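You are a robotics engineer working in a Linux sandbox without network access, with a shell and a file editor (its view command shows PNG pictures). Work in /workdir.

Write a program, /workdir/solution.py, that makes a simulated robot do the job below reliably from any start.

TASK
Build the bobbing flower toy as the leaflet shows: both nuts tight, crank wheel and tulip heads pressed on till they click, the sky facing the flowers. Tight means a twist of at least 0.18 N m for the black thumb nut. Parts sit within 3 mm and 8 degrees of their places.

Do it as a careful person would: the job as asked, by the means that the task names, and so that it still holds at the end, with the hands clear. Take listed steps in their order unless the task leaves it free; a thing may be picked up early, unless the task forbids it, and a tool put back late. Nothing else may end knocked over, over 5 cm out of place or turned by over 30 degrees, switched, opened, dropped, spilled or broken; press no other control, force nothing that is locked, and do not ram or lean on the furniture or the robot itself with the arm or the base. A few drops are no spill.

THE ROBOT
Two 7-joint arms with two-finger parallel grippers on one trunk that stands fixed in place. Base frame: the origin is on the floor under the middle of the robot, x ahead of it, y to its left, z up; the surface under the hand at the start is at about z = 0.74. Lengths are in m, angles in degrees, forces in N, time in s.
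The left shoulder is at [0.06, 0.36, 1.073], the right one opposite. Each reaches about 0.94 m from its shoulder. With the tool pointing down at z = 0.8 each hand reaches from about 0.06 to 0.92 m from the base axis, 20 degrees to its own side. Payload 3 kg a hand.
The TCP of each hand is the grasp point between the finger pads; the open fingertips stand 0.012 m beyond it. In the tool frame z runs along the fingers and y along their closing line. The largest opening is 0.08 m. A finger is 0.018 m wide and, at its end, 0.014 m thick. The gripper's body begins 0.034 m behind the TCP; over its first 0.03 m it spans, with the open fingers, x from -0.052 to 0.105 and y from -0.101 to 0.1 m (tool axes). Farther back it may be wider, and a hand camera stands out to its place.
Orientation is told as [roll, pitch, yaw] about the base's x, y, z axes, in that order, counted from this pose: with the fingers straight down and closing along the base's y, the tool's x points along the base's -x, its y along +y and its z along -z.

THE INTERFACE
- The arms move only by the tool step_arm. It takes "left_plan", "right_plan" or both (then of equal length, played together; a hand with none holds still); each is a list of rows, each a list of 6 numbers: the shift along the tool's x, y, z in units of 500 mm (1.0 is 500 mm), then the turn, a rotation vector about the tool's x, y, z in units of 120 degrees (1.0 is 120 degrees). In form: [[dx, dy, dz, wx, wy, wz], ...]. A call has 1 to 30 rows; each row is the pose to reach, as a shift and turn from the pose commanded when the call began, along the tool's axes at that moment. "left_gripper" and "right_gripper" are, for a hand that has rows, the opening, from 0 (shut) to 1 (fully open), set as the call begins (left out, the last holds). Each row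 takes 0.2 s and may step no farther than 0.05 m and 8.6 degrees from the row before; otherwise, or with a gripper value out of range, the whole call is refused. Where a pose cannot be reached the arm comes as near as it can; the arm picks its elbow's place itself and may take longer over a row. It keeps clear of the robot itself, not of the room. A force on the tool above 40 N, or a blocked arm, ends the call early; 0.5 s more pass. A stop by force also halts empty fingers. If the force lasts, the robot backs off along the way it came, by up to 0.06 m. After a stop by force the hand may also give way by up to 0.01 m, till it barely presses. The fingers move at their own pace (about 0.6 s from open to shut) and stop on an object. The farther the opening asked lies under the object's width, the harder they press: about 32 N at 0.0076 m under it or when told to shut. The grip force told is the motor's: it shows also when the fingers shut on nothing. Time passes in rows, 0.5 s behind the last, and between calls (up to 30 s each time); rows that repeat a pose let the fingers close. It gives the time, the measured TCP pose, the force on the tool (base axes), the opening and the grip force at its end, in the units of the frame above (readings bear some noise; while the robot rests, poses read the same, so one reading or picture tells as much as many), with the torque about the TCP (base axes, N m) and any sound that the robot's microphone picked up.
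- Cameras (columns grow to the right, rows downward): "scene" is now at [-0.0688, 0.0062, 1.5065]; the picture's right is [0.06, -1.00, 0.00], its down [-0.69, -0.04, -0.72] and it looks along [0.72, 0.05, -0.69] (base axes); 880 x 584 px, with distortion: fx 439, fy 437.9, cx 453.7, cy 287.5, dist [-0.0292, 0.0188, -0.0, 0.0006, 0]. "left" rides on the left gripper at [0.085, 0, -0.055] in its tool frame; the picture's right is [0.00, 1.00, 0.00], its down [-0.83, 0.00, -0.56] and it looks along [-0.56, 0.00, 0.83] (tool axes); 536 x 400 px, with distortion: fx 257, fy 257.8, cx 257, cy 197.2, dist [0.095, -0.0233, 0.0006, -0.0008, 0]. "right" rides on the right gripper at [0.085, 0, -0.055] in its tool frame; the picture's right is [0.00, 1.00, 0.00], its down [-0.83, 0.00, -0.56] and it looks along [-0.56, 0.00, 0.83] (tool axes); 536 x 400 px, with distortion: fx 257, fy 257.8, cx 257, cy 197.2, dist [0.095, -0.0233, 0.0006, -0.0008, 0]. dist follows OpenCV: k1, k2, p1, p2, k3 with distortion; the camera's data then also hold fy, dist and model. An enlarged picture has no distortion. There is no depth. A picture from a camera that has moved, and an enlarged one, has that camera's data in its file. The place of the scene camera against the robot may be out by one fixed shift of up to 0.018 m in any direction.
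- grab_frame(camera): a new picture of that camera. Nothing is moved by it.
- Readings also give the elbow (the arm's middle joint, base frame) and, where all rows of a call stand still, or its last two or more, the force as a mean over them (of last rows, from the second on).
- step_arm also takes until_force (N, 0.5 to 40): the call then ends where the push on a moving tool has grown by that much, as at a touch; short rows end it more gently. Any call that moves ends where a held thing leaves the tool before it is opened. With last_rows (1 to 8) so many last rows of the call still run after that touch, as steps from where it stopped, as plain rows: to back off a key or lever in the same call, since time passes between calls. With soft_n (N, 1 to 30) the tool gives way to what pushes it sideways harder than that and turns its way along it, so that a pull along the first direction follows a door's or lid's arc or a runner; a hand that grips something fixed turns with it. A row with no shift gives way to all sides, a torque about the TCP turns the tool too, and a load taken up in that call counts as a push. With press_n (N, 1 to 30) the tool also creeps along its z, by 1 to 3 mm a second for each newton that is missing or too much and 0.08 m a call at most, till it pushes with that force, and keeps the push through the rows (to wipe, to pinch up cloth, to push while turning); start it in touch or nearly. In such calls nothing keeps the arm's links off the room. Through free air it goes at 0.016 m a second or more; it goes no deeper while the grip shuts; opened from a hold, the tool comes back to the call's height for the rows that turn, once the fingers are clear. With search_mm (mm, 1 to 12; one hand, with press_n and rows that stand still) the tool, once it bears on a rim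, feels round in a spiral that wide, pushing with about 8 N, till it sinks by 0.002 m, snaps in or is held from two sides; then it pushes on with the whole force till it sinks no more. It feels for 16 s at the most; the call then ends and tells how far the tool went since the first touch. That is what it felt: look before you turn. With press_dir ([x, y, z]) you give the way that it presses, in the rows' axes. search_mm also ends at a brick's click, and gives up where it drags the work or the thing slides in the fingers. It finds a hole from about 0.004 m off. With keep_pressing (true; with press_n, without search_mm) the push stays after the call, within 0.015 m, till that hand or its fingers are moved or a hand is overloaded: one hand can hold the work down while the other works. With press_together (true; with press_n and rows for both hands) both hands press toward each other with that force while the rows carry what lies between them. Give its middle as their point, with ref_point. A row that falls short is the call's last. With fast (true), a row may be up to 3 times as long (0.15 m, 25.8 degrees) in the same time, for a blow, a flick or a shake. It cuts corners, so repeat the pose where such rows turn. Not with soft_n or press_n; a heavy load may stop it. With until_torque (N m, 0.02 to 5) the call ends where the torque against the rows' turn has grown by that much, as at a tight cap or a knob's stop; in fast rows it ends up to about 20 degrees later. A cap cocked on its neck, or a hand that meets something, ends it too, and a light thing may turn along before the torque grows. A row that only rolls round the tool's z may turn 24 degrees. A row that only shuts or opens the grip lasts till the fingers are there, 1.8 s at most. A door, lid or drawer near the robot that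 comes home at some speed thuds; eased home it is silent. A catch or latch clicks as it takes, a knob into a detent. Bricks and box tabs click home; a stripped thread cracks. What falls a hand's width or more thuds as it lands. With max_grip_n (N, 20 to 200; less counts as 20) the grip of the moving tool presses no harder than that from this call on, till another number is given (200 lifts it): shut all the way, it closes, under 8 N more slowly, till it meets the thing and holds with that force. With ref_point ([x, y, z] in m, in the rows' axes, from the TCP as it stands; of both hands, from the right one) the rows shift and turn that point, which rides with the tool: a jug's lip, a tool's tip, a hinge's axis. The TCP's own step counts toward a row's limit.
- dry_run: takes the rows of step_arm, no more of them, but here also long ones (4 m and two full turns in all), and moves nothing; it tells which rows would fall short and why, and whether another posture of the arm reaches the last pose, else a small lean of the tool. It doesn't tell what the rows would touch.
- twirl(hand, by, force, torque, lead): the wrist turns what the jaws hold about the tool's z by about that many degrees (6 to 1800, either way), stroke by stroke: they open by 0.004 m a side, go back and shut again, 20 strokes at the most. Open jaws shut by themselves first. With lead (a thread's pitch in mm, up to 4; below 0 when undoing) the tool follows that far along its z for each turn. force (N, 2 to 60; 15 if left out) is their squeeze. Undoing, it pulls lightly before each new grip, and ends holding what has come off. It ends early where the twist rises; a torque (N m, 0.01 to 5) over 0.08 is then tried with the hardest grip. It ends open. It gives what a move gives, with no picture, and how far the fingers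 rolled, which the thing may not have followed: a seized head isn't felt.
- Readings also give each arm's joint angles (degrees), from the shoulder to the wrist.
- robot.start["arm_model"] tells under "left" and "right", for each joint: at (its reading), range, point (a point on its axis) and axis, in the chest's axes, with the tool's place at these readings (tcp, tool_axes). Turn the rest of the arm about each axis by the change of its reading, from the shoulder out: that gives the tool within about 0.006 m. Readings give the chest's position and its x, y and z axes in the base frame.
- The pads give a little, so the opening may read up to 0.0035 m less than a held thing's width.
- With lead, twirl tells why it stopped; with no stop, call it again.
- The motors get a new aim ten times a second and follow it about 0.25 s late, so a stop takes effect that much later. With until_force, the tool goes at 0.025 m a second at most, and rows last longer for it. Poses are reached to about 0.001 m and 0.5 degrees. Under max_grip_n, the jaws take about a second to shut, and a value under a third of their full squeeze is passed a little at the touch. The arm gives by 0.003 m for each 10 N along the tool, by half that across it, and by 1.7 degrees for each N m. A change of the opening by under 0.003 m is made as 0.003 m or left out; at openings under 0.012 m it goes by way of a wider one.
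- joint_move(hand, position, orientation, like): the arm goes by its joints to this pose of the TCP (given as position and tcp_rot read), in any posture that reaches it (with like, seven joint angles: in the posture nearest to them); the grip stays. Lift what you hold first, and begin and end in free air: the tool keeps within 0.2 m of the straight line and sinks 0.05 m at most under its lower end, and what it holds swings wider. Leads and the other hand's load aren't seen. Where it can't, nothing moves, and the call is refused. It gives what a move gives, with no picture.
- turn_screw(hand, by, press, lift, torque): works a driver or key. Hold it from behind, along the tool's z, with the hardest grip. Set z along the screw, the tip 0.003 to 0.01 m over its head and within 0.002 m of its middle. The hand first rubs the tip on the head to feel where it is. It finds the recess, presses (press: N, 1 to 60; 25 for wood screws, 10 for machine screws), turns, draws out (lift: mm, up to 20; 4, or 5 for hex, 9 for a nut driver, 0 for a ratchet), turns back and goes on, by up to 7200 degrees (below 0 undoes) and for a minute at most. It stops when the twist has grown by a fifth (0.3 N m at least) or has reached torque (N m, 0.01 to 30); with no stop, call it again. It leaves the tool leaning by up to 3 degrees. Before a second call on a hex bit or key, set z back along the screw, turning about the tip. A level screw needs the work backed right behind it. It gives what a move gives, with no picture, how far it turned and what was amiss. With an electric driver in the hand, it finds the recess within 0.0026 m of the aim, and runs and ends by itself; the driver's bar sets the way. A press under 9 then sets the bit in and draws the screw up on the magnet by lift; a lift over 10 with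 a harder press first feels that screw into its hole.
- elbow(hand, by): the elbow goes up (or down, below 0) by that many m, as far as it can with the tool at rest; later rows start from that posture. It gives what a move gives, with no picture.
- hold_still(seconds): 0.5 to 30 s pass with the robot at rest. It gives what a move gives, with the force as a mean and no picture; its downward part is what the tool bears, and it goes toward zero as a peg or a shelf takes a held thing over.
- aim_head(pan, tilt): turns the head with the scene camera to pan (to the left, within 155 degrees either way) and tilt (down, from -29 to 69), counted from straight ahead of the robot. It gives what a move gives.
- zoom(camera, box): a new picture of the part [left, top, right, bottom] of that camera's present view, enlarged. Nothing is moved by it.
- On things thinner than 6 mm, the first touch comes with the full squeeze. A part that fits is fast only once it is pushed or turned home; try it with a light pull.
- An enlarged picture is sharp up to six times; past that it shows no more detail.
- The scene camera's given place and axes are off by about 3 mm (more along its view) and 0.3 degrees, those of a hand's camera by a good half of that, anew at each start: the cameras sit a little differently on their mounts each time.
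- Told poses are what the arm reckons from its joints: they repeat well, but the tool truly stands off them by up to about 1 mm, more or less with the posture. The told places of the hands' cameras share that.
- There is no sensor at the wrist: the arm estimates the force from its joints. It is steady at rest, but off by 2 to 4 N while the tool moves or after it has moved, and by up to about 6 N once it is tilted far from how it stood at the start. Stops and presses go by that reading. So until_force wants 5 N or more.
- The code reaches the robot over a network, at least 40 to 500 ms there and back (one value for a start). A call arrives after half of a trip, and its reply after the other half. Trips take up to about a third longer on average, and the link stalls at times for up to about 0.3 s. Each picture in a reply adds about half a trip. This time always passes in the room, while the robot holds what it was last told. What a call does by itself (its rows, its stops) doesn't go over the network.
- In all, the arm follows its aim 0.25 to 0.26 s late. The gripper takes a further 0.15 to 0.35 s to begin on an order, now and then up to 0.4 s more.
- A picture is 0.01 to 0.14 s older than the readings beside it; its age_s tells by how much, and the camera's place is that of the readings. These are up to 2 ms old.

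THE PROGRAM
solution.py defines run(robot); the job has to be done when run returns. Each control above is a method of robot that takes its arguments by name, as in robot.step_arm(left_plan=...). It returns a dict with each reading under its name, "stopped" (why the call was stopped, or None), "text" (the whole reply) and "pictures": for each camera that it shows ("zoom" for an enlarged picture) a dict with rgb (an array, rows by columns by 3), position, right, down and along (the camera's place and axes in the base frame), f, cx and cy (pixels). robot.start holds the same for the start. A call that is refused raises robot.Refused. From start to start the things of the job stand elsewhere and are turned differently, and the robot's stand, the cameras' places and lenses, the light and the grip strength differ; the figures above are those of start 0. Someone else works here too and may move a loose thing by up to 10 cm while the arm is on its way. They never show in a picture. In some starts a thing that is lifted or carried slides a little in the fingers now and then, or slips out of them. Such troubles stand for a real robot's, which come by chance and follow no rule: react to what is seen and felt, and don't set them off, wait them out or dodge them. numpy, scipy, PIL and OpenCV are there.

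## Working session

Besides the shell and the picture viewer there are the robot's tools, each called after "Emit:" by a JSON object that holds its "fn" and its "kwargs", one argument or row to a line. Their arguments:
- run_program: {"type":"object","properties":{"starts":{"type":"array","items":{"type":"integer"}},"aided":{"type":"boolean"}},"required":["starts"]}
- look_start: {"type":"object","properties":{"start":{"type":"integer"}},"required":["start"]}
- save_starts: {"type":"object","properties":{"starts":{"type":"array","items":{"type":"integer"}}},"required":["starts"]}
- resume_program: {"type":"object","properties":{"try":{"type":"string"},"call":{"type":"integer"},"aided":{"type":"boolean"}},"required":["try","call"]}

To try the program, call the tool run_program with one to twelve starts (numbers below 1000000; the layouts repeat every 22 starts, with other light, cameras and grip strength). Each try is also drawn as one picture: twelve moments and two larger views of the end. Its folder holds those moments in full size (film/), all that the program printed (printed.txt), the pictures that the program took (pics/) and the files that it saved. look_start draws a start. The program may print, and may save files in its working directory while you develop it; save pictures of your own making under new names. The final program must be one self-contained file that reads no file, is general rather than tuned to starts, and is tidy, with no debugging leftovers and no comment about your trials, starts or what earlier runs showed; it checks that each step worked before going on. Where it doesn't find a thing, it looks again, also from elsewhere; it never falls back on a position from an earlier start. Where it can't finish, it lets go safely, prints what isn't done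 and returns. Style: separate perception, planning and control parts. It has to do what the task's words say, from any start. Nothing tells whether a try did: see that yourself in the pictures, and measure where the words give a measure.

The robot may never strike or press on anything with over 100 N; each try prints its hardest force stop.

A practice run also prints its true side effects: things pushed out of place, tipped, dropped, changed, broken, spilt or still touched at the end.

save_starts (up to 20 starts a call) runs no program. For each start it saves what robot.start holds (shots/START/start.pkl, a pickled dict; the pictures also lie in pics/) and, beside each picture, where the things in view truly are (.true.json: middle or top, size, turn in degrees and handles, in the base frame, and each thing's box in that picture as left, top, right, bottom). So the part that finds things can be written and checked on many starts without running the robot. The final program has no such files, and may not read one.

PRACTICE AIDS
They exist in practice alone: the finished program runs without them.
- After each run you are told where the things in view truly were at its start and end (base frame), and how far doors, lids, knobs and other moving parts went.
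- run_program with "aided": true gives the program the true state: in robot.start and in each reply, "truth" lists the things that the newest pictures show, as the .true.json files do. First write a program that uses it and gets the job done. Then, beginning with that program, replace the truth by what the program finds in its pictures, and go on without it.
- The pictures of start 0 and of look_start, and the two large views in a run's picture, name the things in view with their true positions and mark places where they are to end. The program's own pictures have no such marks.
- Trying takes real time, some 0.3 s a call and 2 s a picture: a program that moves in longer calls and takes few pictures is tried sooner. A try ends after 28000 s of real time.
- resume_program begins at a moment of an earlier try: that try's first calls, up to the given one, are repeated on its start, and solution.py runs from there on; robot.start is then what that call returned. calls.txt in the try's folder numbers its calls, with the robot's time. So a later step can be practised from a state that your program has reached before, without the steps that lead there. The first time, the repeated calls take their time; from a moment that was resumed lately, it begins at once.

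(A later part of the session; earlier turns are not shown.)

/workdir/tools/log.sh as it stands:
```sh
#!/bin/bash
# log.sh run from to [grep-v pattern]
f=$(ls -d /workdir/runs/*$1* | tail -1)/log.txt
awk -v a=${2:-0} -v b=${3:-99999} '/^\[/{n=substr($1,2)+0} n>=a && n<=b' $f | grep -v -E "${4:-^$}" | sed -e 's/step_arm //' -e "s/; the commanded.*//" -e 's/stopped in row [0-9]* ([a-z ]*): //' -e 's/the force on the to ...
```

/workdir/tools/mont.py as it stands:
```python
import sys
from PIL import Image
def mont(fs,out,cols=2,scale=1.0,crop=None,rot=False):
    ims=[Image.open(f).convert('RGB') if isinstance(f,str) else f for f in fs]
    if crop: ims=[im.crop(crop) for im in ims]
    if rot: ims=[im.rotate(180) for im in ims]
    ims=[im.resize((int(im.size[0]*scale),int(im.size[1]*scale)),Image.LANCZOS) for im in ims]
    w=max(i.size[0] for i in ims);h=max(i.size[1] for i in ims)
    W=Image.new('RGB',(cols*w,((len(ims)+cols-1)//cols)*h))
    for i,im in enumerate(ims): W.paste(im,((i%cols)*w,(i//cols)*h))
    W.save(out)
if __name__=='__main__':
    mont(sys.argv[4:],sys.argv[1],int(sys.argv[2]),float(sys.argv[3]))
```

Emit:
{"fn": "run_program", "kwargs": {
  "starts": [323,324,325,326,327,328,329,330,339,340,341,343]
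}}

```text
start 323: the program ran to its end; ended at 1661 s after 563 calls; force stops 0; side effects: none; picture: runs/053_start323/film.png
truly, at the start (base frame, m): crank toy base middle [0.814, 0.069, 0.798], turned -88.0 degrees; blue side wall middle [0.6, 0.397, 0.791], turned -73.0 degrees; blue side wall middle [0.617, 0.342, 0.791], turned -73.0 degrees; camshaft middle [0.672, 0.085, 0.773], turned 100.0 degrees; green deck middle [0.569, 0.068, 0.753], turned -84.0 degrees; medium green stem middle [0.854, -0.313, 0.809], turned -90.0 degrees; leaf pair middle [0.617, -0.151, 0.747], turned -134.0 degrees; long green stem middle [0.853, -0.221, 0.821], turned -90.0 degrees; leaf pair middle [0.659, -0.223, 0.747], turned -95.0 degrees; short green stem middle [0.853, -0.267, 0.798], turned -90.0 degrees; leaf pair middle [0.649, -0.32, 0.747], turned -102.0 degrees; red toadstool middle [0.853, -0.175, 0.784], turned -90.0 degrees; white fence middle [0.813, 0.377, 0.775], turned -76.0 degrees; sky board middle [0.873, 0.392, 0.852], turned -76.0 degrees; black thumb nut middle [0.613, -0.092, 0.748], turned -95.0 degrees; black thumb nut middle [0.583, -0.217, 0.748], turned -81.0 degrees
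truly, at the end (base frame, m): crank toy base middle [0.733, 0.023, 0.798], turned -93.0 degrees; blue side wall middle [0.738, 0.138, 0.789], turned -93.0 degrees; blue side wall middle [0.727, -0.092, 0.789], turned -93.0 degrees; camshaft middle [0.732, 0.017, 0.801], turned -3.0 degrees; green deck middle [0.733, 0.022, 0.845], turned -93.0 degrees; medium green stem middle [0.734, 0.075, 0.874], turned -97.0 degrees; leaf pair middle [0.733, 0.076, 0.899], turned -94.0 degrees; long green stem middle [0.735, 0.022, 0.895], turned -93.0 degrees; leaf pair middle [0.731, -0.031, 0.878], turned -93.0 degrees; short green stem middle [0.731, -0.03, 0.865], turned -99.0 degrees; leaf pair middle [0.737, 0.022, 0.931], turned -94.0 degrees; red toadstool middle [0.689, 0.11, 0.77], turned -137.0 degrees; white fence middle [0.681, -0.005, 0.773], turned -93.0 degrees; sky board middle [0.785, 0.021, 0.85], turned -93.0 degrees; black thumb nut middle [0.748, -0.07, 0.852], turned 156.0 degrees; black thumb nut middle [0.717, 0.116, 0.852], turned -27.0 degrees
[] 563 calls 1310 s real 1660.6 s robot

start 324: the program ran to its end; ended at 1885 s after 634 calls; force stops 0; side effects: none; picture: runs/053_start324/film.png
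truly, at the start (base frame, m): crank toy base middle [0.827, 0.067, 0.798], turned -74.0 degrees; blue side wall middle [0.66, 0.378, 0.791], turned -106.0 degrees; blue side wall middle [0.644, 0.322, 0.791], turned -106.0 degrees; camshaft middle [0.668, 0.037, 0.773], turned 105.0 degrees; green deck middle [0.573, 0.063, 0.753], turned -87.0 degrees; medium green stem middle [0.832, -0.323, 0.809], turned -95.0 degrees; leaf pair middle [0.697, -0.158, 0.747], turned -122.0 degrees; long green stem middle [0.84, -0.231, 0.821], turned -95.0 degrees; leaf pair middle [0.742, -0.297, 0.747], turned -98.0 degrees; short green stem middle [0.836, -0.277, 0.798], turned -95.0 degrees; leaf pair middle [0.609, -0.289, 0.747], turned -81.0 degrees; red toadstool middle [0.844, -0.186, 0.784], turned -95.0 degrees; white fence middle [0.846, 0.351, 0.775], turned -60.0 degrees; sky board middle [0.899, 0.382, 0.852], turned -60.0 degrees; black thumb nut middle [0.548, -0.118, 0.748], turned -63.0 degrees; black thumb nut middle [0.633, -0.184, 0.748], turned -126.0 degrees
truly, at the end (base frame, m): crank toy base middle [0.735, -0.003, 0.798], turned -89.0 degrees; blue side wall middle [0.733, 0.112, 0.789], turned -89.0 degrees; blue side wall middle [0.737, -0.118, 0.789], turned 91.0 degrees; camshaft middle [0.734, -0.009, 0.801], turned 1.0 degrees; green deck middle [0.735, -0.004, 0.845], turned -89.0 degrees; medium green stem middle [0.733, 0.049, 0.873], turned -91.0 degrees; leaf pair middle [0.735, -0.056, 0.88], turned -88.0 degrees; long green stem middle [0.737, -0.003, 0.894], turned -90.0 degrees; leaf pair middle [0.738, -0.003, 0.931], turned -90.0 degrees; short green stem middle [0.735, -0.055, 0.866], turned -88.0 degrees; leaf pair middle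 [0.732, 0.05, 0.898], turned -89.0 degrees; red toadstool middle [0.686, 0.081, 0.77], turned -134.0 degrees; white fence middle [0.686, -0.034, 0.773], turned -89.0 degrees; sky board middle [0.787, -0.003, 0.85], turned -89.0 degrees; black thumb nut middle [0.713, 0.089, 0.852], turned -29.0 degrees; black thumb nut middle [0.756, -0.095, 0.852], turned -164.0 degrees
[] 634 calls 1623 s real 1885.1 s robot

start 325: the program ran to its end; ended at 1917 s after 650 calls; force stops 0; side effects: none; picture: runs/053_start325/film.png
truly, at the start (base frame, m): crank toy base middle [0.798, 0.051, 0.798], turned -95.0 degrees; blue side wall middle [0.637, 0.343, 0.791], turned -116.0 degrees; blue side wall middle [0.612, 0.291, 0.791], turned -116.0 degrees; camshaft middle [0.669, 0.029, 0.773], turned 94.0 degrees; green deck middle [0.559, 0.038, 0.753], turned -90.0 degrees; medium green stem middle [0.849, -0.287, 0.809], turned -89.0 degrees; leaf pair middle [0.66, -0.165, 0.747], turned -90.0 degrees; long green stem middle [0.848, -0.195, 0.821], turned -89.0 degrees; leaf pair middle [0.687, -0.234, 0.747], turned -76.0 degrees; short green stem middle [0.848, -0.241, 0.798], turned -89.0 degrees; leaf pair middle [0.656, -0.351, 0.747], turned -88.0 degrees; red toadstool middle [0.847, -0.149, 0.784], turned -89.0 degrees; white fence middle [0.817, 0.381, 0.775], turned -114.0 degrees; sky board middle [0.873, 0.355, 0.852], turned -114.0 degrees; black thumb nut middle [0.569, -0.148, 0.748], turned -96.0 degrees; black thumb nut middle [0.619, -0.217, 0.748], turned -95.0 degrees
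truly, at the end (base frame, m): crank toy base middle [0.733, 0.06, 0.798], turned -91.0 degrees; blue side wall middle [0.734, 0.175, 0.789], turned -91.0 degrees; blue side wall middle [0.733, -0.055, 0.789], turned -91.0 degrees; camshaft middle [0.733, 0.054, 0.801], turned 0.0 degrees; green deck middle [0.734, 0.06, 0.845], turned -90.0 degrees; medium green stem middle [0.733, 0.111, 0.874], turned -90.0 degrees; leaf pair middle [0.732, 0.11, 0.898], turned -90.0 degrees; long green stem middle [0.736, 0.06, 0.894], turned -90.0 degrees; leaf pair middle [0.738, 0.06, 0.931], turned -90.0 degrees; short green stem middle [0.734, 0.008, 0.866], turned -89.0 degrees; leaf pair middle [0.735, 0.009, 0.879], turned -89.0 degrees; red toadstool middle [0.686, 0.146, 0.77], turned -153.0 degrees; white fence middle [0.683, 0.031, 0.773], turned -91.0 degrees; sky board middle [0.785, 0.06, 0.85], turned -90.0 degrees; black thumb nut middle [0.714, 0.152, 0.852], turned -13.0 degrees; black thumb nut middle [0.753, -0.032, 0.852], turned -139.0 degrees
[] 650 calls 1636 s real 1917.2 s robot

start 326: the program ran to its end; ended at 1892 s after 646 calls; force stops 0; side effects: none; picture: runs/053_start326/film.png
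truly, at the start (base frame, m): crank toy base middle [0.801, 0.064, 0.798], turned -85.0 degrees; blue side wall middle [0.655, 0.386, 0.791], turned -66.0 degrees; blue side wall middle [0.679, 0.333, 0.791], turned -66.0 degrees; camshaft middle [0.647, 0.062, 0.773], turned 92.0 degrees; green deck middle [0.56, 0.04, 0.753], turned -89.0 degrees; medium green stem middle [0.88, -0.284, 0.809], turned -88.0 degrees; leaf pair middle [0.685, -0.135, 0.747], turned -93.0 degrees; long green stem middle [0.876, -0.192, 0.821], turned -88.0 degrees; leaf pair middle [0.703, -0.251, 0.747], turned -111.0 degrees; short green stem middle [0.878, -0.238, 0.798], turned -88.0 degrees; leaf pair middle [0.611, -0.329, 0.747], turned -59.0 degrees; red toadstool middle [0.874, -0.146, 0.784], turned -88.0 degrees; white fence middle [0.824, 0.363, 0.775], turned -77.0 degrees; sky board middle [0.884, 0.377, 0.852], turned -77.0 degrees; black thumb nut middle [0.634, -0.113, 0.748], turned -99.0 degrees; black thumb nut middle [0.587, -0.199, 0.748], turned -66.0 degrees
truly, at the end (base frame, m): crank toy base middle [0.711, -0.011, 0.798], turned -90.0 degrees; blue side wall middle [0.712, 0.104, 0.789], turned -90.0 degrees; blue side wall middle [0.71, -0.126, 0.789], turned -90.0 degrees; camshaft middle [0.71, -0.017, 0.801], turned -1.0 degrees; green deck middle [0.711, -0.011, 0.845], turned -90.0 degrees; medium green stem middle [0.71, 0.041, 0.875], turned -87.0 degrees; leaf pair middle [0.709, 0.041, 0.899], turned 92.0 degrees; long green stem middle [0.713, -0.011, 0.895], turned -92.0 degrees; leaf pair middle [0.715, -0.011, 0.931], turned -90.0 degrees; short green stem middle [0.712, -0.063, 0.864], turned -88.0 degrees; leaf pair middle [0.713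, -0.062, 0.878], turned -90.0 degrees; red toadstool middle [0.664, 0.075, 0.77], turned -60.0 degrees; white fence middle [0.661, -0.041, 0.773], turned -90.0 degrees; sky board middle [0.763, -0.011, 0.85], turned -90.0 degrees; black thumb nut middle [0.692, 0.081, 0.852], turned -142.0 degrees; black thumb nut middle [0.73, -0.103, 0.852], turned -124.0 degrees
[] 646 calls 1675 s real 1891.6 s robot

start 327: the program ran to its end; ended at 1919 s after 632 calls; force stops 0; side effects: none; picture: runs/053_start327/film.png
truly, at the start (base frame, m): crank toy base middle [0.807, 0.045, 0.798], turned -85.0 degrees; blue side wall middle [0.64, 0.372, 0.791], turned -103.0 degrees; blue side wall middle [0.627, 0.316, 0.791], turned -103.0 degrees; camshaft middle [0.671, 0.035, 0.773], turned 105.0 degrees; green deck middle [0.568, 0.035, 0.753], turned -89.0 degrees; medium green stem middle [0.826, -0.345, 0.809], turned -88.0 degrees; leaf pair middle [0.642, -0.154, 0.747], turned -115.0 degrees; long green stem middle [0.822, -0.253, 0.821], turned -88.0 degrees; leaf pair middle [0.73, -0.286, 0.747], turned -88.0 degrees; short green stem middle [0.824, -0.299, 0.798], turned -88.0 degrees; leaf pair middle [0.68, -0.362, 0.747], turned -57.0 degrees; red toadstool middle [0.82, -0.207, 0.784], turned -88.0 degrees; white fence middle [0.85, 0.343, 0.775], turned -116.0 degrees; sky board middle [0.906, 0.316, 0.852], turned -116.0 degrees; black thumb nut middle [0.589, -0.149, 0.748], turned -72.0 degrees; black thumb nut middle [0.577, -0.206, 0.748], turned -85.0 degrees
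truly, at the end (base frame, m): crank toy base middle [0.738, 0.08, 0.798], turned -87.0 degrees; blue side wall middle [0.733, 0.195, 0.789], turned -87.0 degrees; blue side wall middle [0.744, -0.034, 0.789], turned 93.0 degrees; camshaft middle [0.738, 0.074, 0.801], turned 3.0 degrees; green deck middle [0.739, 0.08, 0.845], turned -87.0 degrees; medium green stem middle [0.737, 0.132, 0.873], turned -93.0 degrees; leaf pair middle [0.739, 0.133, 0.897], turned -88.0 degrees; long green stem middle [0.741, 0.079, 0.893], turned -90.0 degrees; leaf pair middle [0.742, 0.077, 0.929], turned -90.0 degrees; short green stem middle [0.741, 0.027, 0.869], turned -87.0 degrees; leaf pair middle [0.741, 0.026, 0.882], turned -87.0 degrees; red toadstool middle [0.686, 0.163, 0.77], turned -42.0 degrees; white fence middle [0.69, 0.048, 0.773], turned -87.0 degrees; sky board middle [0.79, 0.083, 0.85], turned -88.0 degrees; black thumb nut middle [0.714, 0.171, 0.852], turned -44.0 degrees; black thumb nut middle [0.762, -0.011, 0.852], turned -162.0 degrees
[] 632 calls 1642 s real 1918.8 s robot

start 328: the program ran to its end; ended at 2263 s after 681 calls; force stops 0; side effects: toy bloom2 on the floor; picture: runs/053_start328/film.png
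truly, at the start (base frame, m): crank toy base middle [0.83, 0.059, 0.798], turned -82.0 degrees; blue side wall middle [0.753, 0.384, 0.791], turned -120.0 degrees; blue side wall middle [0.725, 0.334, 0.791], turned -120.0 degrees; camshaft middle [0.689, 0.034, 0.773], turned 106.0 degrees; green deck middle [0.583, 0.026, 0.753], turned -83.0 degrees; medium green stem middle [0.841, -0.284, 0.809], turned -88.0 degrees; leaf pair middle [0.716, -0.159, 0.747], turned -86.0 degrees; long green stem middle [0.839, -0.192, 0.821], turned -88.0 degrees; leaf pair middle [0.58, -0.185, 0.747], turned -82.0 degrees; short green stem middle [0.84, -0.238, 0.798], turned -88.0 degrees; leaf pair middle [0.726, -0.224, 0.747], turned -90.0 degrees; red toadstool middle [0.837, -0.146, 0.784], turned -88.0 degrees; white fence middle [0.864, 0.357, 0.775], turned -101.0 degrees; sky board middle [0.925, 0.345, 0.852], turned -101.0 degrees; black thumb nut middle [0.639, -0.135, 0.748], turned -95.0 degrees; black thumb nut middle [0.639, -0.213, 0.748], turned -93.0 degrees
truly, at the end (base frame, m): crank toy base middle [0.748, 0.028, 0.798], turned -98.0 degrees; blue side wall middle [0.764, 0.142, 0.789], turned -98.0 degrees; blue side wall middle [0.733, -0.086, 0.789], turned -97.0 degrees; camshaft middle [0.749, 0.021, 0.801], turned 172.0 degrees; green deck middle [0.749, 0.027, 0.845], turned -98.0 degrees; medium green stem middle [0.756, 0.08, 0.878], turned -94.0 degrees; leaf pair middle [0.746, 0.027, 0.93], turned -42.0 degrees; long green stem middle [0.747, 0.027, 0.894], turned -42.0 degrees; leaf pair middle [0.755, 0.08, 0.902], turned -94.0 degrees; short green stem middle [0.742, -0.024, 0.862], turned -66.0 degrees; leaf pair middle [0.741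, -0.023, 0.876], turned -61.0 degrees; red toadstool middle [0.837, -0.146, 0.784], turned -88.0 degrees; white fence middle [0.864, 0.357, 0.775], turned -101.0 degrees; sky board middle [0.925, 0.345, 0.852], turned -101.0 degrees; black thumb nut middle [0.741, 0.121, 0.852], turned 137.0 degrees; black thumb nut middle [0.756, -0.066, 0.852], turned -136.0 degrees
['purple tulip', 'red tulip', 'yellow tulip', 'toadstool', 'fence', 'sky'] 681 calls 1755 s real 2261.3 s robot

start 329: the program ran to its end; ended at 2000 s after 587 calls; force stops 0; side effects: none; picture: runs/053_start329/film.png
truly, at the start (base frame, m): crank toy base middle [0.786, 0.041, 0.798], turned -88.0 degrees; blue side wall middle [0.7, 0.342, 0.791], turned -126.0 degrees; blue side wall middle [0.665, 0.295, 0.791], turned -126.0 degrees; camshaft middle [0.663, 0.043, 0.773], turned 100.0 degrees; green deck middle [0.584, 0.036, 0.753], turned -95.0 degrees; medium green stem middle [0.842, -0.319, 0.809], turned -93.0 degrees; leaf pair middle [0.678, -0.172, 0.747], turned -134.0 degrees; long green stem middle [0.848, -0.227, 0.821], turned -93.0 degrees; leaf pair middle [0.659, -0.246, 0.747], turned -68.0 degrees; short green stem middle [0.845, -0.273, 0.798], turned -93.0 degrees; leaf pair middle [0.646, -0.323, 0.747], turned -42.0 degrees; red toadstool middle [0.85, -0.181, 0.784], turned -93.0 degrees; white fence middle [0.846, 0.364, 0.775], turned -126.0 degrees; sky board middle [0.897, 0.327, 0.852], turned -126.0 degrees; black thumb nut middle [0.618, -0.126, 0.748], turned -100.0 degrees; black thumb nut middle [0.607, -0.195, 0.748], turned -98.0 degrees
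truly, at the end (base frame, m): crank toy base middle [0.732, 0.032, 0.798], turned -90.0 degrees; blue side wall middle [0.731, 0.147, 0.789], turned -90.0 degrees; blue side wall middle [0.732, -0.083, 0.789], turned -89.0 degrees; camshaft middle [0.731, 0.026, 0.801], turned 0.0 degrees; green deck middle [0.732, 0.031, 0.845], turned -90.0 degrees; medium green stem middle [0.733, 0.083, 0.873], turned -93.0 degrees; leaf pair middle [0.735, 0.029, 0.93], turned 90.0 degrees; long green stem middle [0.734, 0.03, 0.894], turned -87.0 degrees; leaf pair middle [0.734, 0.084, 0.897], turned -90.0 degrees; short green stem middle [0.733, -0.02, 0.868], turned -86.0 degrees; leaf pair middle [0.734, -0.019, 0.881], turned -89.0 degrees; red toadstool middle [0.684, 0.117, 0.77], turned -60.0 degrees; white fence middle [0.801, 0.36, 0.765], turned -119.0 degrees; sky board middle [0.86, 0.354, 0.852], turned -105.0 degrees; black thumb nut middle [0.711, 0.124, 0.852], turned 145.0 degrees; black thumb nut middle [0.752, -0.06, 0.852], turned -166.0 degrees
['fence', 'sky'] 587 calls 1814 s real 1868.1 s robot

start 330: the program ran to its end; ended at 2392 s after 780 calls; force stops 0; side effects: none; picture: runs/053_start330/film.png
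truly, at the start (base frame, m): crank toy base middle [0.785, 0.074, 0.798], turned -91.0 degrees; blue side wall middle [0.634, 0.351, 0.791], turned -95.0 degrees; blue side wall middle [0.628, 0.293, 0.791], turned -95.0 degrees; camshaft middle [0.658, 0.033, 0.773], turned 99.0 degrees; green deck middle [0.579, 0.025, 0.753], turned -91.0 degrees; medium green stem middle [0.867, -0.256, 0.809], turned -90.0 degrees; leaf pair middle [0.739, -0.136, 0.747], turned -75.0 degrees; long green stem middle [0.867, -0.164, 0.821], turned -90.0 degrees; leaf pair middle [0.551, -0.146, 0.747], turned -109.0 degrees; short green stem middle [0.867, -0.21, 0.798], turned -90.0 degrees; leaf pair middle [0.624, -0.319, 0.747], turned -56.0 degrees; red toadstool middle [0.867, -0.118, 0.784], turned -90.0 degrees; white fence middle [0.805, 0.37, 0.775], turned -97.0 degrees; sky board middle [0.867, 0.363, 0.852], turned -97.0 degrees; black thumb nut middle [0.627, -0.156, 0.748], turned -71.0 degrees; black thumb nut middle [0.619, -0.235, 0.748], turned -107.0 degrees
truly, at the end (base frame, m): crank toy base middle [0.729, 0.014, 0.798], turned -90.0 degrees; blue side wall middle [0.73, 0.129, 0.789], turned -90.0 degrees; blue side wall middle [0.729, -0.101, 0.789], turned -90.0 degrees; camshaft middle [0.729, 0.008, 0.801], turned 0.0 degrees; green deck middle [0.73, 0.013, 0.845], turned -90.0 degrees; medium green stem middle [0.731, 0.065, 0.874], turned -94.0 degrees; leaf pair middle [0.734, 0.014, 0.931], turned -90.0 degrees; long green stem middle [0.732, 0.014, 0.894], turned -101.0 degrees; leaf pair middle [0.731, -0.04, 0.88], turned -92.0 degrees; short green stem middle [0.73, -0.039, 0.866], turned -91.0 degrees; leaf pair middle [0.732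, 0.065, 0.898], turned -91.0 degrees; red toadstool middle [0.682, 0.099, 0.77], turned -151.0 degrees; white fence middle [0.679, -0.016, 0.773], turned -90.0 degrees; sky board middle [0.781, 0.013, 0.85], turned -90.0 degrees; black thumb nut middle [0.749, -0.078, 0.852], turned -124.0 degrees; black thumb nut middle [0.71, 0.106, 0.852], turned -85.0 degrees
[] 780 calls 1943 s real 2392.1 s robot

start 339: the program ran to its end; ended at 1951 s after 665 calls; force stops 0; side effects: none; picture: runs/053_start339/film.png
truly, at the start (base frame, m): crank toy base middle [0.807, 0.042, 0.798], turned -91.0 degrees; blue side wall middle [0.664, 0.384, 0.791], turned -85.0 degrees; blue side wall middle [0.668, 0.326, 0.791], turned -85.0 degrees; camshaft middle [0.675, 0.051, 0.773], turned 92.0 degrees; green deck middle [0.575, 0.038, 0.753], turned -96.0 degrees; medium green stem middle [0.84, -0.347, 0.809], turned -86.0 degrees; leaf pair middle [0.649, -0.152, 0.747], turned -106.0 degrees; long green stem middle [0.833, -0.255, 0.821], turned -86.0 degrees; leaf pair middle [0.622, -0.251, 0.747], turned -98.0 degrees; short green stem middle [0.837, -0.301, 0.798], turned -86.0 degrees; leaf pair middle [0.695, -0.282, 0.747], turned -45.0 degrees; red toadstool middle [0.83, -0.209, 0.784], turned -86.0 degrees; white fence middle [0.835, 0.306, 0.775], turned -57.0 degrees; sky board middle [0.887, 0.34, 0.852], turned -57.0 degrees; black thumb nut middle [0.556, -0.154, 0.748], turned -111.0 degrees; black thumb nut middle [0.738, -0.166, 0.748], turned -67.0 degrees
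truly, at the end (base frame, m): crank toy base middle [0.744, 0.008, 0.798], turned -88.0 degrees; blue side wall middle [0.741, 0.123, 0.789], turned -88.0 degrees; blue side wall middle [0.748, -0.107, 0.789], turned -88.0 degrees; camshaft middle [0.744, 0.002, 0.801], turned 2.0 degrees; green deck middle [0.744, 0.007, 0.845], turned -88.0 degrees; medium green stem middle [0.742, 0.06, 0.874], turned -90.0 degrees; leaf pair middle [0.748, 0.005, 0.931], turned -89.0 degrees; long green stem middle [0.746, 0.006, 0.895], turned -88.0 degrees; leaf pair middle [0.74, 0.06, 0.899], turned -90.0 degrees; short green stem middle [0.747, -0.044, 0.865], turned -77.0 degrees; leaf pair middle [0.748, -0.044, 0.879], turned -81.0 degrees; red toadstool middle [0.694, 0.091, 0.77], turned -28.0 degrees; white fence middle [0.695, -0.023, 0.773], turned -88.0 degrees; sky board middle [0.796, 0.009, 0.85], turned -88.0 degrees; black thumb nut middle [0.721, 0.099, 0.852], turned -46.0 degrees; black thumb nut middle [0.767, -0.084, 0.852], turned -88.0 degrees
[] 665 calls 1564 s real 1951.0 s robot

start 340: the program ran to its end; ended at 2305 s after 677 calls; force stops 0; side effects: none; picture: runs/053_start340/film.png
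truly, at the start (base frame, m): crank toy base middle [0.786, 0.044, 0.798], turned -91.0 degrees; blue side wall middle [0.573, 0.367, 0.791], turned -80.0 degrees; blue side wall middle [0.583, 0.31, 0.791], turned -80.0 degrees; camshaft middle [0.663, 0.043, 0.773], turned 100.0 degrees; green deck middle [0.59, 0.045, 0.753], turned -88.0 degrees; medium green stem middle [0.83, -0.317, 0.809], turned -89.0 degrees; leaf pair middle [0.685, -0.148, 0.747], turned -88.0 degrees; long green stem middle [0.827, -0.225, 0.821], turned -89.0 degrees; leaf pair middle [0.66, -0.249, 0.747], turned -52.0 degrees; short green stem middle [0.829, -0.271, 0.798], turned -89.0 degrees; leaf pair middle [0.588, -0.284, 0.747], turned -51.0 degrees; red toadstool middle [0.826, -0.179, 0.784], turned -89.0 degrees; white fence middle [0.895, 0.253, 0.775], turned -90.0 degrees; sky board middle [0.958, 0.254, 0.852], turned -90.0 degrees; black thumb nut middle [0.609, -0.138, 0.748], turned -114.0 degrees; black thumb nut middle [0.6, -0.192, 0.748], turned -108.0 degrees
truly, at the end (base frame, m): crank toy base middle [0.726, -0.089, 0.798], turned -92.0 degrees; blue side wall middle [0.729, 0.026, 0.789], turned -92.0 degrees; blue side wall middle [0.722, -0.204, 0.789], turned -92.0 degrees; camshaft middle [0.727, -0.095, 0.8], turned 178.0 degrees; green deck middle [0.726, -0.09, 0.845], turned -92.0 degrees; medium green stem middle [0.726, -0.039, 0.88], turned -90.0 degrees; leaf pair middle [0.729, -0.086, 0.928], turned -94.0 degrees; long green stem middle [0.727, -0.088, 0.892], turned -97.0 degrees; leaf pair middle [0.723, -0.142, 0.875], turned -92.0 degrees; short green stem middle [0.724, -0.141, 0.862], turned -91.0 degrees; leaf pair middle [0.725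, -0.04, 0.905], turned -91.0 degrees; red toadstool middle [0.68, -0.002, 0.77], turned -148.0 degrees; white fence middle [0.675, -0.118, 0.773], turned -92.0 degrees; sky board middle [0.778, -0.091, 0.85], turned -92.0 degrees; black thumb nut middle [0.709, 0.003, 0.852], turned -108.0 degrees; black thumb nut middle [0.743, -0.182, 0.852], turned -175.0 degrees
[] 677 calls 1868 s real 2304.4 s robot

start 341: the program ran to its end; ended at 2409 s after 701 calls; force stops 0; side effects: none; picture: runs/053_start341/film.png
truly, at the start (base frame, m): crank toy base middle [0.787, 0.04, 0.798], turned -94.0 degrees; blue side wall middle [0.662, 0.355, 0.791], turned -125.0 degrees; blue side wall middle [0.629, 0.307, 0.791], turned -125.0 degrees; camshaft middle [0.663, 0.043, 0.773], turned 100.0 degrees; green deck middle [0.577, 0.037, 0.753], turned -99.0 degrees; medium green stem middle [0.838, -0.347, 0.809], turned -90.0 degrees; leaf pair middle [0.649, -0.15, 0.747], turned -135.0 degrees; long green stem middle [0.838, -0.255, 0.821], turned -90.0 degrees; leaf pair middle [0.608, -0.244, 0.747], turned -71.0 degrees; short green stem middle [0.838, -0.301, 0.798], turned -90.0 degrees; leaf pair middle [0.696, -0.277, 0.747], turned -46.0 degrees; red toadstool middle [0.838, -0.209, 0.784], turned -90.0 degrees; white fence middle [0.856, 0.351, 0.775], turned -58.0 degrees; sky board middle [0.908, 0.384, 0.852], turned -58.0 degrees; black thumb nut middle [0.558, -0.142, 0.748], turned -87.0 degrees; black thumb nut middle [0.553, -0.213, 0.748], turned -99.0 degrees
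truly, at the end (base frame, m): crank toy base middle [0.734, 0.128, 0.798], turned -92.0 degrees; blue side wall middle [0.737, 0.243, 0.789], turned -92.0 degrees; blue side wall middle [0.73, 0.013, 0.789], turned -91.0 degrees; camshaft middle [0.733, 0.122, 0.801], turned -2.0 degrees; green deck middle [0.734, 0.128, 0.845], turned -92.0 degrees; medium green stem middle [0.734, 0.18, 0.874], turned -92.0 degrees; leaf pair middle [0.734, 0.077, 0.878], turned -87.0 degrees; long green stem middle [0.736, 0.128, 0.895], turned -88.0 degrees; leaf pair middle [0.733, 0.179, 0.899], turned -91.0 degrees; short green stem middle [0.733, 0.076, 0.865], turned -82.0 degrees; leaf pair middle [0.737, 0.128, 0.931], turned -90.0 degrees; red toadstool middle [0.688, 0.215, 0.77], turned -46.0 degrees; white fence middle [0.683, 0.099, 0.773], turned -92.0 degrees; sky board middle [0.878, 0.046, 0.754], turned -144.0 degrees; black thumb nut middle [0.751, 0.036, 0.852], turned -176.0 degrees; black thumb nut middle [0.716, 0.221, 0.852], turned -29.0 degrees
['sky'] 701 calls 2146 s real 2202.5 s robot

start 343: the program ran to its end; ended at 1910 s after 647 calls; force stops 0; side effects: none; picture: runs/053_start343/film.png
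truly, at the start (base frame, m): crank toy base middle [0.772, 0.043, 0.798], turned -90.0 degrees; blue side wall middle [0.693, 0.399, 0.791], turned -106.0 degrees; blue side wall middle [0.677, 0.343, 0.791], turned -106.0 degrees; camshaft middle [0.643, 0.043, 0.773], turned 105.0 degrees; green deck middle [0.565, 0.074, 0.753], turned -91.0 degrees; medium green stem middle [0.866, -0.325, 0.809], turned -77.0 degrees; leaf pair middle [0.699, -0.155, 0.747], turned -105.0 degrees; long green stem middle [0.845, -0.236, 0.821], turned -77.0 degrees; leaf pair middle [0.63, -0.262, 0.747], turned -94.0 degrees; short green stem middle [0.856, -0.281, 0.798], turned -77.0 degrees; leaf pair middle [0.618, -0.333, 0.747], turned -36.0 degrees; red toadstool middle [0.835, -0.191, 0.784], turned -77.0 degrees; white fence middle [0.859, 0.328, 0.775], turned -56.0 degrees; sky board middle [0.911, 0.363, 0.852], turned -56.0 degrees; black thumb nut middle [0.635, -0.152, 0.748], turned -93.0 degrees; black thumb nut middle [0.55, -0.17, 0.748], turned -79.0 degrees
truly, at the end (base frame, m): crank toy base middle [0.708, -0.026, 0.798], turned -89.0 degrees; blue side wall middle [0.706, 0.09, 0.789], turned -89.0 degrees; blue side wall middle [0.709, -0.14, 0.789], turned -89.0 degrees; camshaft middle [0.707, -0.032, 0.801], turned 1.0 degrees; green deck middle [0.708, -0.026, 0.845], turned -89.0 degrees; medium green stem middle [0.709, 0.026, 0.873], turned -89.0 degrees; leaf pair middle [0.71, -0.076, 0.881], turned -89.0 degrees; long green stem middle [0.71, -0.026, 0.893], turned -89.0 degrees; leaf pair middle [0.712, -0.026, 0.93], turned -86.0 degrees; short green stem middle [0.71, -0.077, 0.868], turned -92.0 degrees; leaf pair middle [0.71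, 0.026, 0.897], turned -89.0 degrees; red toadstool middle [0.659, 0.059, 0.77], turned -44.0 degrees; white fence middle [0.658, -0.056, 0.773], turned -89.0 degrees; sky board middle [0.76, -0.025, 0.85], turned -89.0 degrees; black thumb nut middle [0.687, 0.066, 0.852], turned 143.0 degrees; black thumb nut middle [0.729, -0.117, 0.852], turned -134.0 degrees
[] 647 calls 1680 s real 1909.7 s robot
```

```bash
cd /workdir && W=900 python tools/story.py 053_start3
```

```text
== 053_start323
== 053_start324
  i2 70 wall isn't in its place
== 053_start325
  i7 204 crank wheel slipped out of fingers
  i11 328 leaf pair GONE
== 053_start326
  i2 61 left hand met something on its way x3; 81 lay_down
== 053_start327
== 053_start328
  i6 199 right arm was stopped: force on tool changed by as much as w
  i13 397 fingers didn't get round leaf pair
  end 454 purple tulip doesn't click; 463 purple tulip GONE; 573 purple tulip can't be found x2
== 053_start329
  end 556 fence slipped out of fingers; 576 give_room; 576 rake; 576 NOGET fence; 577 give_room; 577 rake; 577 NOGET fence; 578 give_room; 578 rake; 578 NOGET fence; 579 give_room; 579 rake; 579 NOGET fence; 580 give_room; 580 rake; 580 NOGET fence; 581 give_room; 581 rake; 581 NOGET fence; 582 give_room; 582 rake; 582 NOGET fence; 583 give_room; 583 rake; 583 NOGET fence; 584 give_room; 584 rake; 584 NOGET fence; 585 give_room; 585 rake; 585 NOGET fence; 586 give_room; 586 rake; 586 NOGET fence
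== 053_start330
  i5 163 nut slipped out of fingers
  i15 464 red tulip slipped out of fingers x2; 545 red tulip has been moved
  i18 724 fence isn't in its place
== 053_start339
  i17 519 lay_down; 524 NOPLAN toadstool; 554 toadstool has slid in fingers
  i18 609 fence isn't in its place
== 053_start340
  i3 83 camshaft slipped out of fingers
  i17 547 toadstool GONE
== 053_start341
  i13 378 leaf pair slipped out of fingers
  end 615 sky slipped out of fingers; 627 give_room x4; 690 rake; 690 NOGET sky; 691 give_room; 691 rake; 691 NOGET sky; 692 give_room; 692 rake; 692 NOGET sky; 693 give_room; 693 rake; 693 NOGET sky; 694 give_room; 694 rake; 694 NOGET sky; 695 give_room; 695 rake; 695 NOGET sky; 696 give_room; 696 rake; 696 NOGET sky; 697 give_room; 697 rake; 697 NOGET sky; 698 give_room; 698 rake; 698 NOGET sky; 699 give_room; 699 rake; 699 NOGET sky; 700 give_room; 700 rake; 700 NOGET sky
== 053_start343
  i7 209 toy can't be steadied x3; 238 lay_down
```

```bash
cd /workdir && W=230 bash tools/log.sh 053_start328 438 466 | grep -v "fit \[" | head -70; W=230 bash tools/log.sh 053_start329 548 558 | grep -v "fit \["|head -40;  W=230 bash tools/log.sh 053_start341 604 616 | grep -v "fit \["|head -40
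```

```text
[438] right 17 {} [751. -67. 950.7] yaw 127 lean 27>39 F [1.7 1.8 1.8] o 33.0 (J, [11, 34, 13, 99, 2, 23, -109]) 
[439] right 16 {} [747.8 -27.2 978. ] yaw -158 lean 28>26 F [2.3 2. 2.7] o 33.0 (J, [8, 34, 20, 96, -23, 25, -162]) 
[441] right 7 {until_force: 8} [747.1 -26.2 941.5] yaw -158 lean 28>26 F [1.6 1.7 4.8] o 33.0 
[441] eyes_on right
[442] left 23 {left_gripper: 1.0} [633.5 169.9 994.6] yaw -60 lean 18>-60 F [ 1.1 -0.2 0.9] o 80.0 (J, [-12, 10, 29, 123, 12, 35, -53]) 
[442] -> eyes_on [right, left] 5.8s
[442] measure right purple tulip
[445] right 4 {until_force: 8} [748.1 -28.5 939.5] yaw -159 lean 28>32 F [ 1.8 -0.1 2.7] o 33.0 
[445] insert right purple tulip
[446] right 11 {until_force: 7} [748.1 -27.9 934.2] yaw -159 lean 28>32 F [2.9 0.5 4.5] o 33.0 STOP touch
[447] right 5 {press_n: 9, , search_mm: 3} [743.3 -30.1 929.3] yaw -159 lean 28>32 F [1.9 0.5 9.8] o 33.0 
[447] click_on right purple tulip
[448] right 8 {press_n: 12, } [742.9 -29.8 929.1] yaw -159 lean 28>32 F [ 2.7 0.5 11.2] o 33.0 
[449] right 8 {press_n: 17, } [743.2 -29.8 928.8] yaw -159 lean 28>32 F [ 2.3 0.9 16.7] o 33.0 
[450] right 8 {press_n: 22, } [743.7 -29.3 928.4] yaw -159 lean 28>32 F [ 1.4 0.6 21.7] o 33.0 
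[451] right 8 {press_n: 26, } [743.3 -28.4 927.3] yaw -159 lean 28>32 F [ 1.2 0.9 24.9] o 33.0 
[452] right 8 {press_n: 30, } [743.5 -28.1 926.2] yaw -159 lean 28>32 F [ 0.9 1.6 29.7] o 33.0 
[453] right 8 {press_n: 30, } [743.2 -28. 926. ] yaw -159 lean 28>32 F [ 0.2 1.4 29.8] o 33.2 
[454] right 8 {press_n: 1, } [743.3 -30.8 930.8] yaw -159 lean 27>32 F [2.2 1.9 0.5] o 33.2 
[454] !! click_on the purple tulip doesnt click
[454] !! install the purple tulip doesnt click
[454] PRINT Trouble: the purple tulip doesnt click.
[454] recover
[454] withdraw right
[455] right 1 {right_gripper: 0.588} [743.3 -30.8 930.8] yaw -159 lean 27>32 F [2.2 2. 0.6] o 47.0 
[456] right 10 {} [719.2 -41.7 978.9] yaw -159 lean 27>32 F [1.9 0.4 0.9] o 47.0 
[456] TEXT heard: thud
[456] survey
[457] left 23 {left_gripper: 1.0} [400.2 550.5 999.8] yaw -25 lean 0>-51 F [ 0.8 -0.1 0.3] o 80.0 (J, [-38, -22, 9, 153, 4, 49, -58]) 
[458] right 21 {right_gripper: 1.0} [ 514.3 -369. 998.7] yaw 88 lean 10>33 F [0.9 0.2 1.5] o 80.0 (J, [-21, -14, 19, 148, 17, 39, -103]) 
[459] right 15 {} [ 399.8 -549.9 1001.7] yaw 25 lean 1>-124 F [ 3. 1.2 -0.5] o 80.0 (J, [-44, -23, 16, 153, 7, 50, -60]) 
[460] install purple tulip
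[460] misfit purple tulip out -0.0 beside 0.0 askew 0.0
[461] left 20 {left_gripper: 0.7} [651.7 129.3 998. ] yaw -46 lean 7>-62 F [0.4 0.3 1.6] o 56.1 (J, [-11, 19, 33, 110, -7, 49, -20]) 
[462] left 11 {} [742.1 -18.2 974.2] yaw -53 lean 10>-61 F [1. 0.4 1.3] o 56.1 
[463] !! install the purple tulip isnt where it was
[463] PRINT Trouble: the purple tulip isnt where it was.
[463] recover
[463] survey
[464] left 20 {left_gripper: 1.0} [ 488.5 401.6 1000.6] yaw -33 lean 3>-62 F [ 1.8 -0.2 0.8] o 80.0 (J, [-26, -16, 20, 147, 11, 48, -47]) 
[465] left 11 {} [ 400. 550. 1000.7] yaw -25 lean 0>65 F [-0.1 -0.7 1.7] o 80.0 
[466] look_about
[548] left 22 {left_gripper: 0.442} [742.4 321.5 841. ] yaw -145 lean 41>13 F [ 1.1 -1.8 -1.7] o 35.8 (J, [25, 42, -15, 116, 34, -16, -164]) 
[549] left 8 {} [736.5 298. 829. ] yaw -162 lean 45>18 F [ 1.1 -2.7 -0.7] o 35.8 
[551] left 1 {} [743.8 302.9 821.6] yaw -162 lean 45>18 F [ 1.3 -2.5 -0.9] o 35.8 
[552] left 7 {until_force: 8} [774. 310.9 790.3] yaw -162 lean 44>18 F [ 0.7 -1.4 -1. ] o 35.8 
[554] left 4 {until_force: 8} [774.6 311.6 792.4] yaw -162 lean 44>17 F [ 1.3 -1.5 -1. ] o 35.8 
[555] left 1 {left_gripper: 0.0} [774.5 311.6 792.4] yaw -162 lean 44>17 F [ 1.3 -1.3 -1. ] o 12.0 
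[556] left 6 {} [774.6 311.6 827.1] yaw -162 lean 44>17 F [ 1.8 -1.5 -0.6] o 0.0 STOP the held thing left the tool
[556] !! take the fence slipped out of the fingers
[556] !! install the fence slipped out of the fingers
[556] PRINT Trouble: the fence slipped out of the fingers.
[556] recover
[556] withdraw left
[557] left 1 {left_gripper: 0.442} [774.6 311.7 827. ] yaw -162 lean 44>17 F [ 1.9 -1.5 -0.5] o 35.0 
[558] left 10 {} [737.6 299.5 865.6] yaw -162 lean 44>17 F [ 1.2 -2.5 -0.5] o 35.0 
[558] survey
[604] right 22 {right_gripper: 1.0} [ 399.6 -549.6 1000.4] yaw 25 lean 0>0 F [ 0.4 -0.3 1.5] o 77.9 (J, [-10, -23, -20, 153, -10, 50, -46]) 
[604] === checkpoint i18 call 604
[604] slide base
[604] install sky
[604] misfit sky out -0.1 beside 432.1 askew 33.7
[604] plan sky
[604] -> plan 
 pick left [882. 396.7 938. ] yaw -59 lean 25>-52 open 66 back [-14. 18. 50.] cost 0.0 in-part [-25. 0. 191.]
 place left [783.6 -5.8 942. ] yaw -91 lean 25>-91 open 19 back [ 0. 23. 50.] cost 0.0 in-part [-25. -0. 191.] 2.8s
[604] take sky
[605] left 25 {left_gripper: 0.825} [ 811.8 281.8 1012.5] yaw -82 lean 24>-26 F [-0.6 -0.6 -1.1] o 65.8 (J, [-9, 31, 17, 93, 1, 36, -79]) 
[606] left 10 {} [867.9 415.5 988.9] yaw -58 lean 25>-52 F [-0.5 0.7 -3.2] o 65.8 
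[608] left 1 {} [870.7 411.3 978.4] yaw -59 lean 25>-53 F [-1.4 0.1 -1.7] o 65.8 
[609] left 7 {until_force: 8} [881.1 396.9 938.3] yaw -59 lean 25>-54 F [ 1.5 -1.1 1. ] o 65.8 
[611] left 1 {left_gripper: 0.0} [881.4 397.1 938.3] yaw -59 lean 25>-53 F [ 1.6 -0.6 0.8] o 5.8 
[612] left 5 {} [880.8 396.7 968.2] yaw -59 lean 25>-54 F [ 1.4 -2.2 -2.6] o 5.8 
[612] carry
[613] left 23 {} [ 782.8 -6.4 1015.4] yaw -91 lean 25>-90 F [ 2.3 0.3 -2.7] o 5.8 (J, [9, 53, 25, 55, 4, 66, -69]) 
[615] left 6 {until_force: 8} [783.6 -5.1 984.4] yaw -92 lean 24>-92 F [ 0.6 -0.2 1.8] o 0.0 STOP the held thing left the tool
[615] !! carry the sky slipped out of the fingers
[615] !! install the sky slipped out of the fingers
[615] PRINT Trouble: the sky slipped out of the fingers.
[615] recover
[615] withdraw left
[616] left 1 {left_gripper: 0.237} [783.7 -5. 984.6] yaw -92 lean 24>-92 F [ 1.1 -0.6 2.8] o 19.0 
```

```bash
cd /workdir && W=260 bash tools/log.sh 053_start328 439 445 | head -40; ls runs/053_start328/ov | awk -F_ '$1>=440 && $1<=446' | head; ls runs/053_start328/pics | grep -E "^4(39|4[0-9]|5[0-6])"; cat tools/ov.py
```

```text
[439] right 16 {} [747.8 -27.2 978. ] yaw -158 lean 28>26 F [2.3 2. 2.7] o 33.0 (J, [8, 34, 20, 96, -23, 25, -162]) 
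[440] fit [440] purple tulip s0.89 n101 d[ 0. -0.7 -0.2 0.1 1.1 -0. ] {}
[441] right 7 {until_force: 8} [747.1 -26.2 941.5] yaw -158 lean 28>26 F [1.6 1.7 4.8] o 33.0 
[441] eyes_on right
[442] left 23 {left_gripper: 1.0} [633.5 169.9 994.6] yaw -60 lean 18>-60 F [ 1.1 -0.2 0.9] o 80.0 (J, [-12, 10, 29, 123, 12, 35, -53]) 
[442] -> eyes_on [right, left] 5.8s
[442] measure right purple tulip
[444] fit [443, 444] purple tulip s0.77 n206 d[ 0.1 -0.6 -0.2 -0. 1.4 -0. ] {left: [0.3, 0.2, -0.1]}
[444] fit [443, 444] purple tulip s0.78 n205 d[ 0.4 -0.7 -0.4 0.2 1.6 0. ] {left: [0.4, 0.3, 0.1]}
[444] fit [443, 444] grp s0.91 n187 d[-0.2 -1. 4. -4. 2.4 0. ] {left: [-0.3, -0.3, 0.4]}
[444] fit [443, 444] grp s0.91 n189 d[-0.6 -1.2 -1.5 -3.9 2.4 0. ] {left: [-0.1, -0.4, 0.8]}
[444] fit [443, 444] purple tulip s0.70 n204 d[-0.3 -0. -0.1 -0.6 -0.9 0.4] | grp s0.89 n189 d[ 0.1 -0.1 -0.4 0.2 0.4 0. ] {left: [-0.2, -0.6, -0.2]}
[445] right 4 {until_force: 8} [748.1 -28.5 939.5] yaw -159 lean 28>32 F [ 1.8 -0.1 2.7] o 33.0 
[445] insert right purple tulip
443_zoom.json
443_zoom.png
447_zoom.json
447_zoom.png
452_zoom.json
452_zoom.png
455_zoom.json
455_zoom.png
"usage: ov.py run cols scale n1 n2 a-b ..."
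import sys,glob,os; sys.path.insert(0,'/workdir/tools')
from mont import mont
run=sorted(glob.glob(f'/workdir/runs/*{sys.argv[1]}*'))[-1]; fs=sorted(glob.glob(run+'/ov/*.jpg')); sel=[]
for a in sys.argv[4:]:
    lo,hi=(map(int,a.split('-')) if '-' in a else (int(a),int(a))); sel+=[f for f in fs if lo<=int(os.path.basename(f)[:4])<=hi]
from PIL import Image
ims=[Image.open(f).convert('RGB') for f in (sel or fs)]; ims=[i.resize((536,int(i.size[1]*536/i.size[0]))) if i.size[0]>600 and len(ims)>2 else i for i in ims]
mont(ims,'/workdir/pics/a.png',int(sys.argv[2]),float(sys.argv[3])); print(run,len(ims))
```

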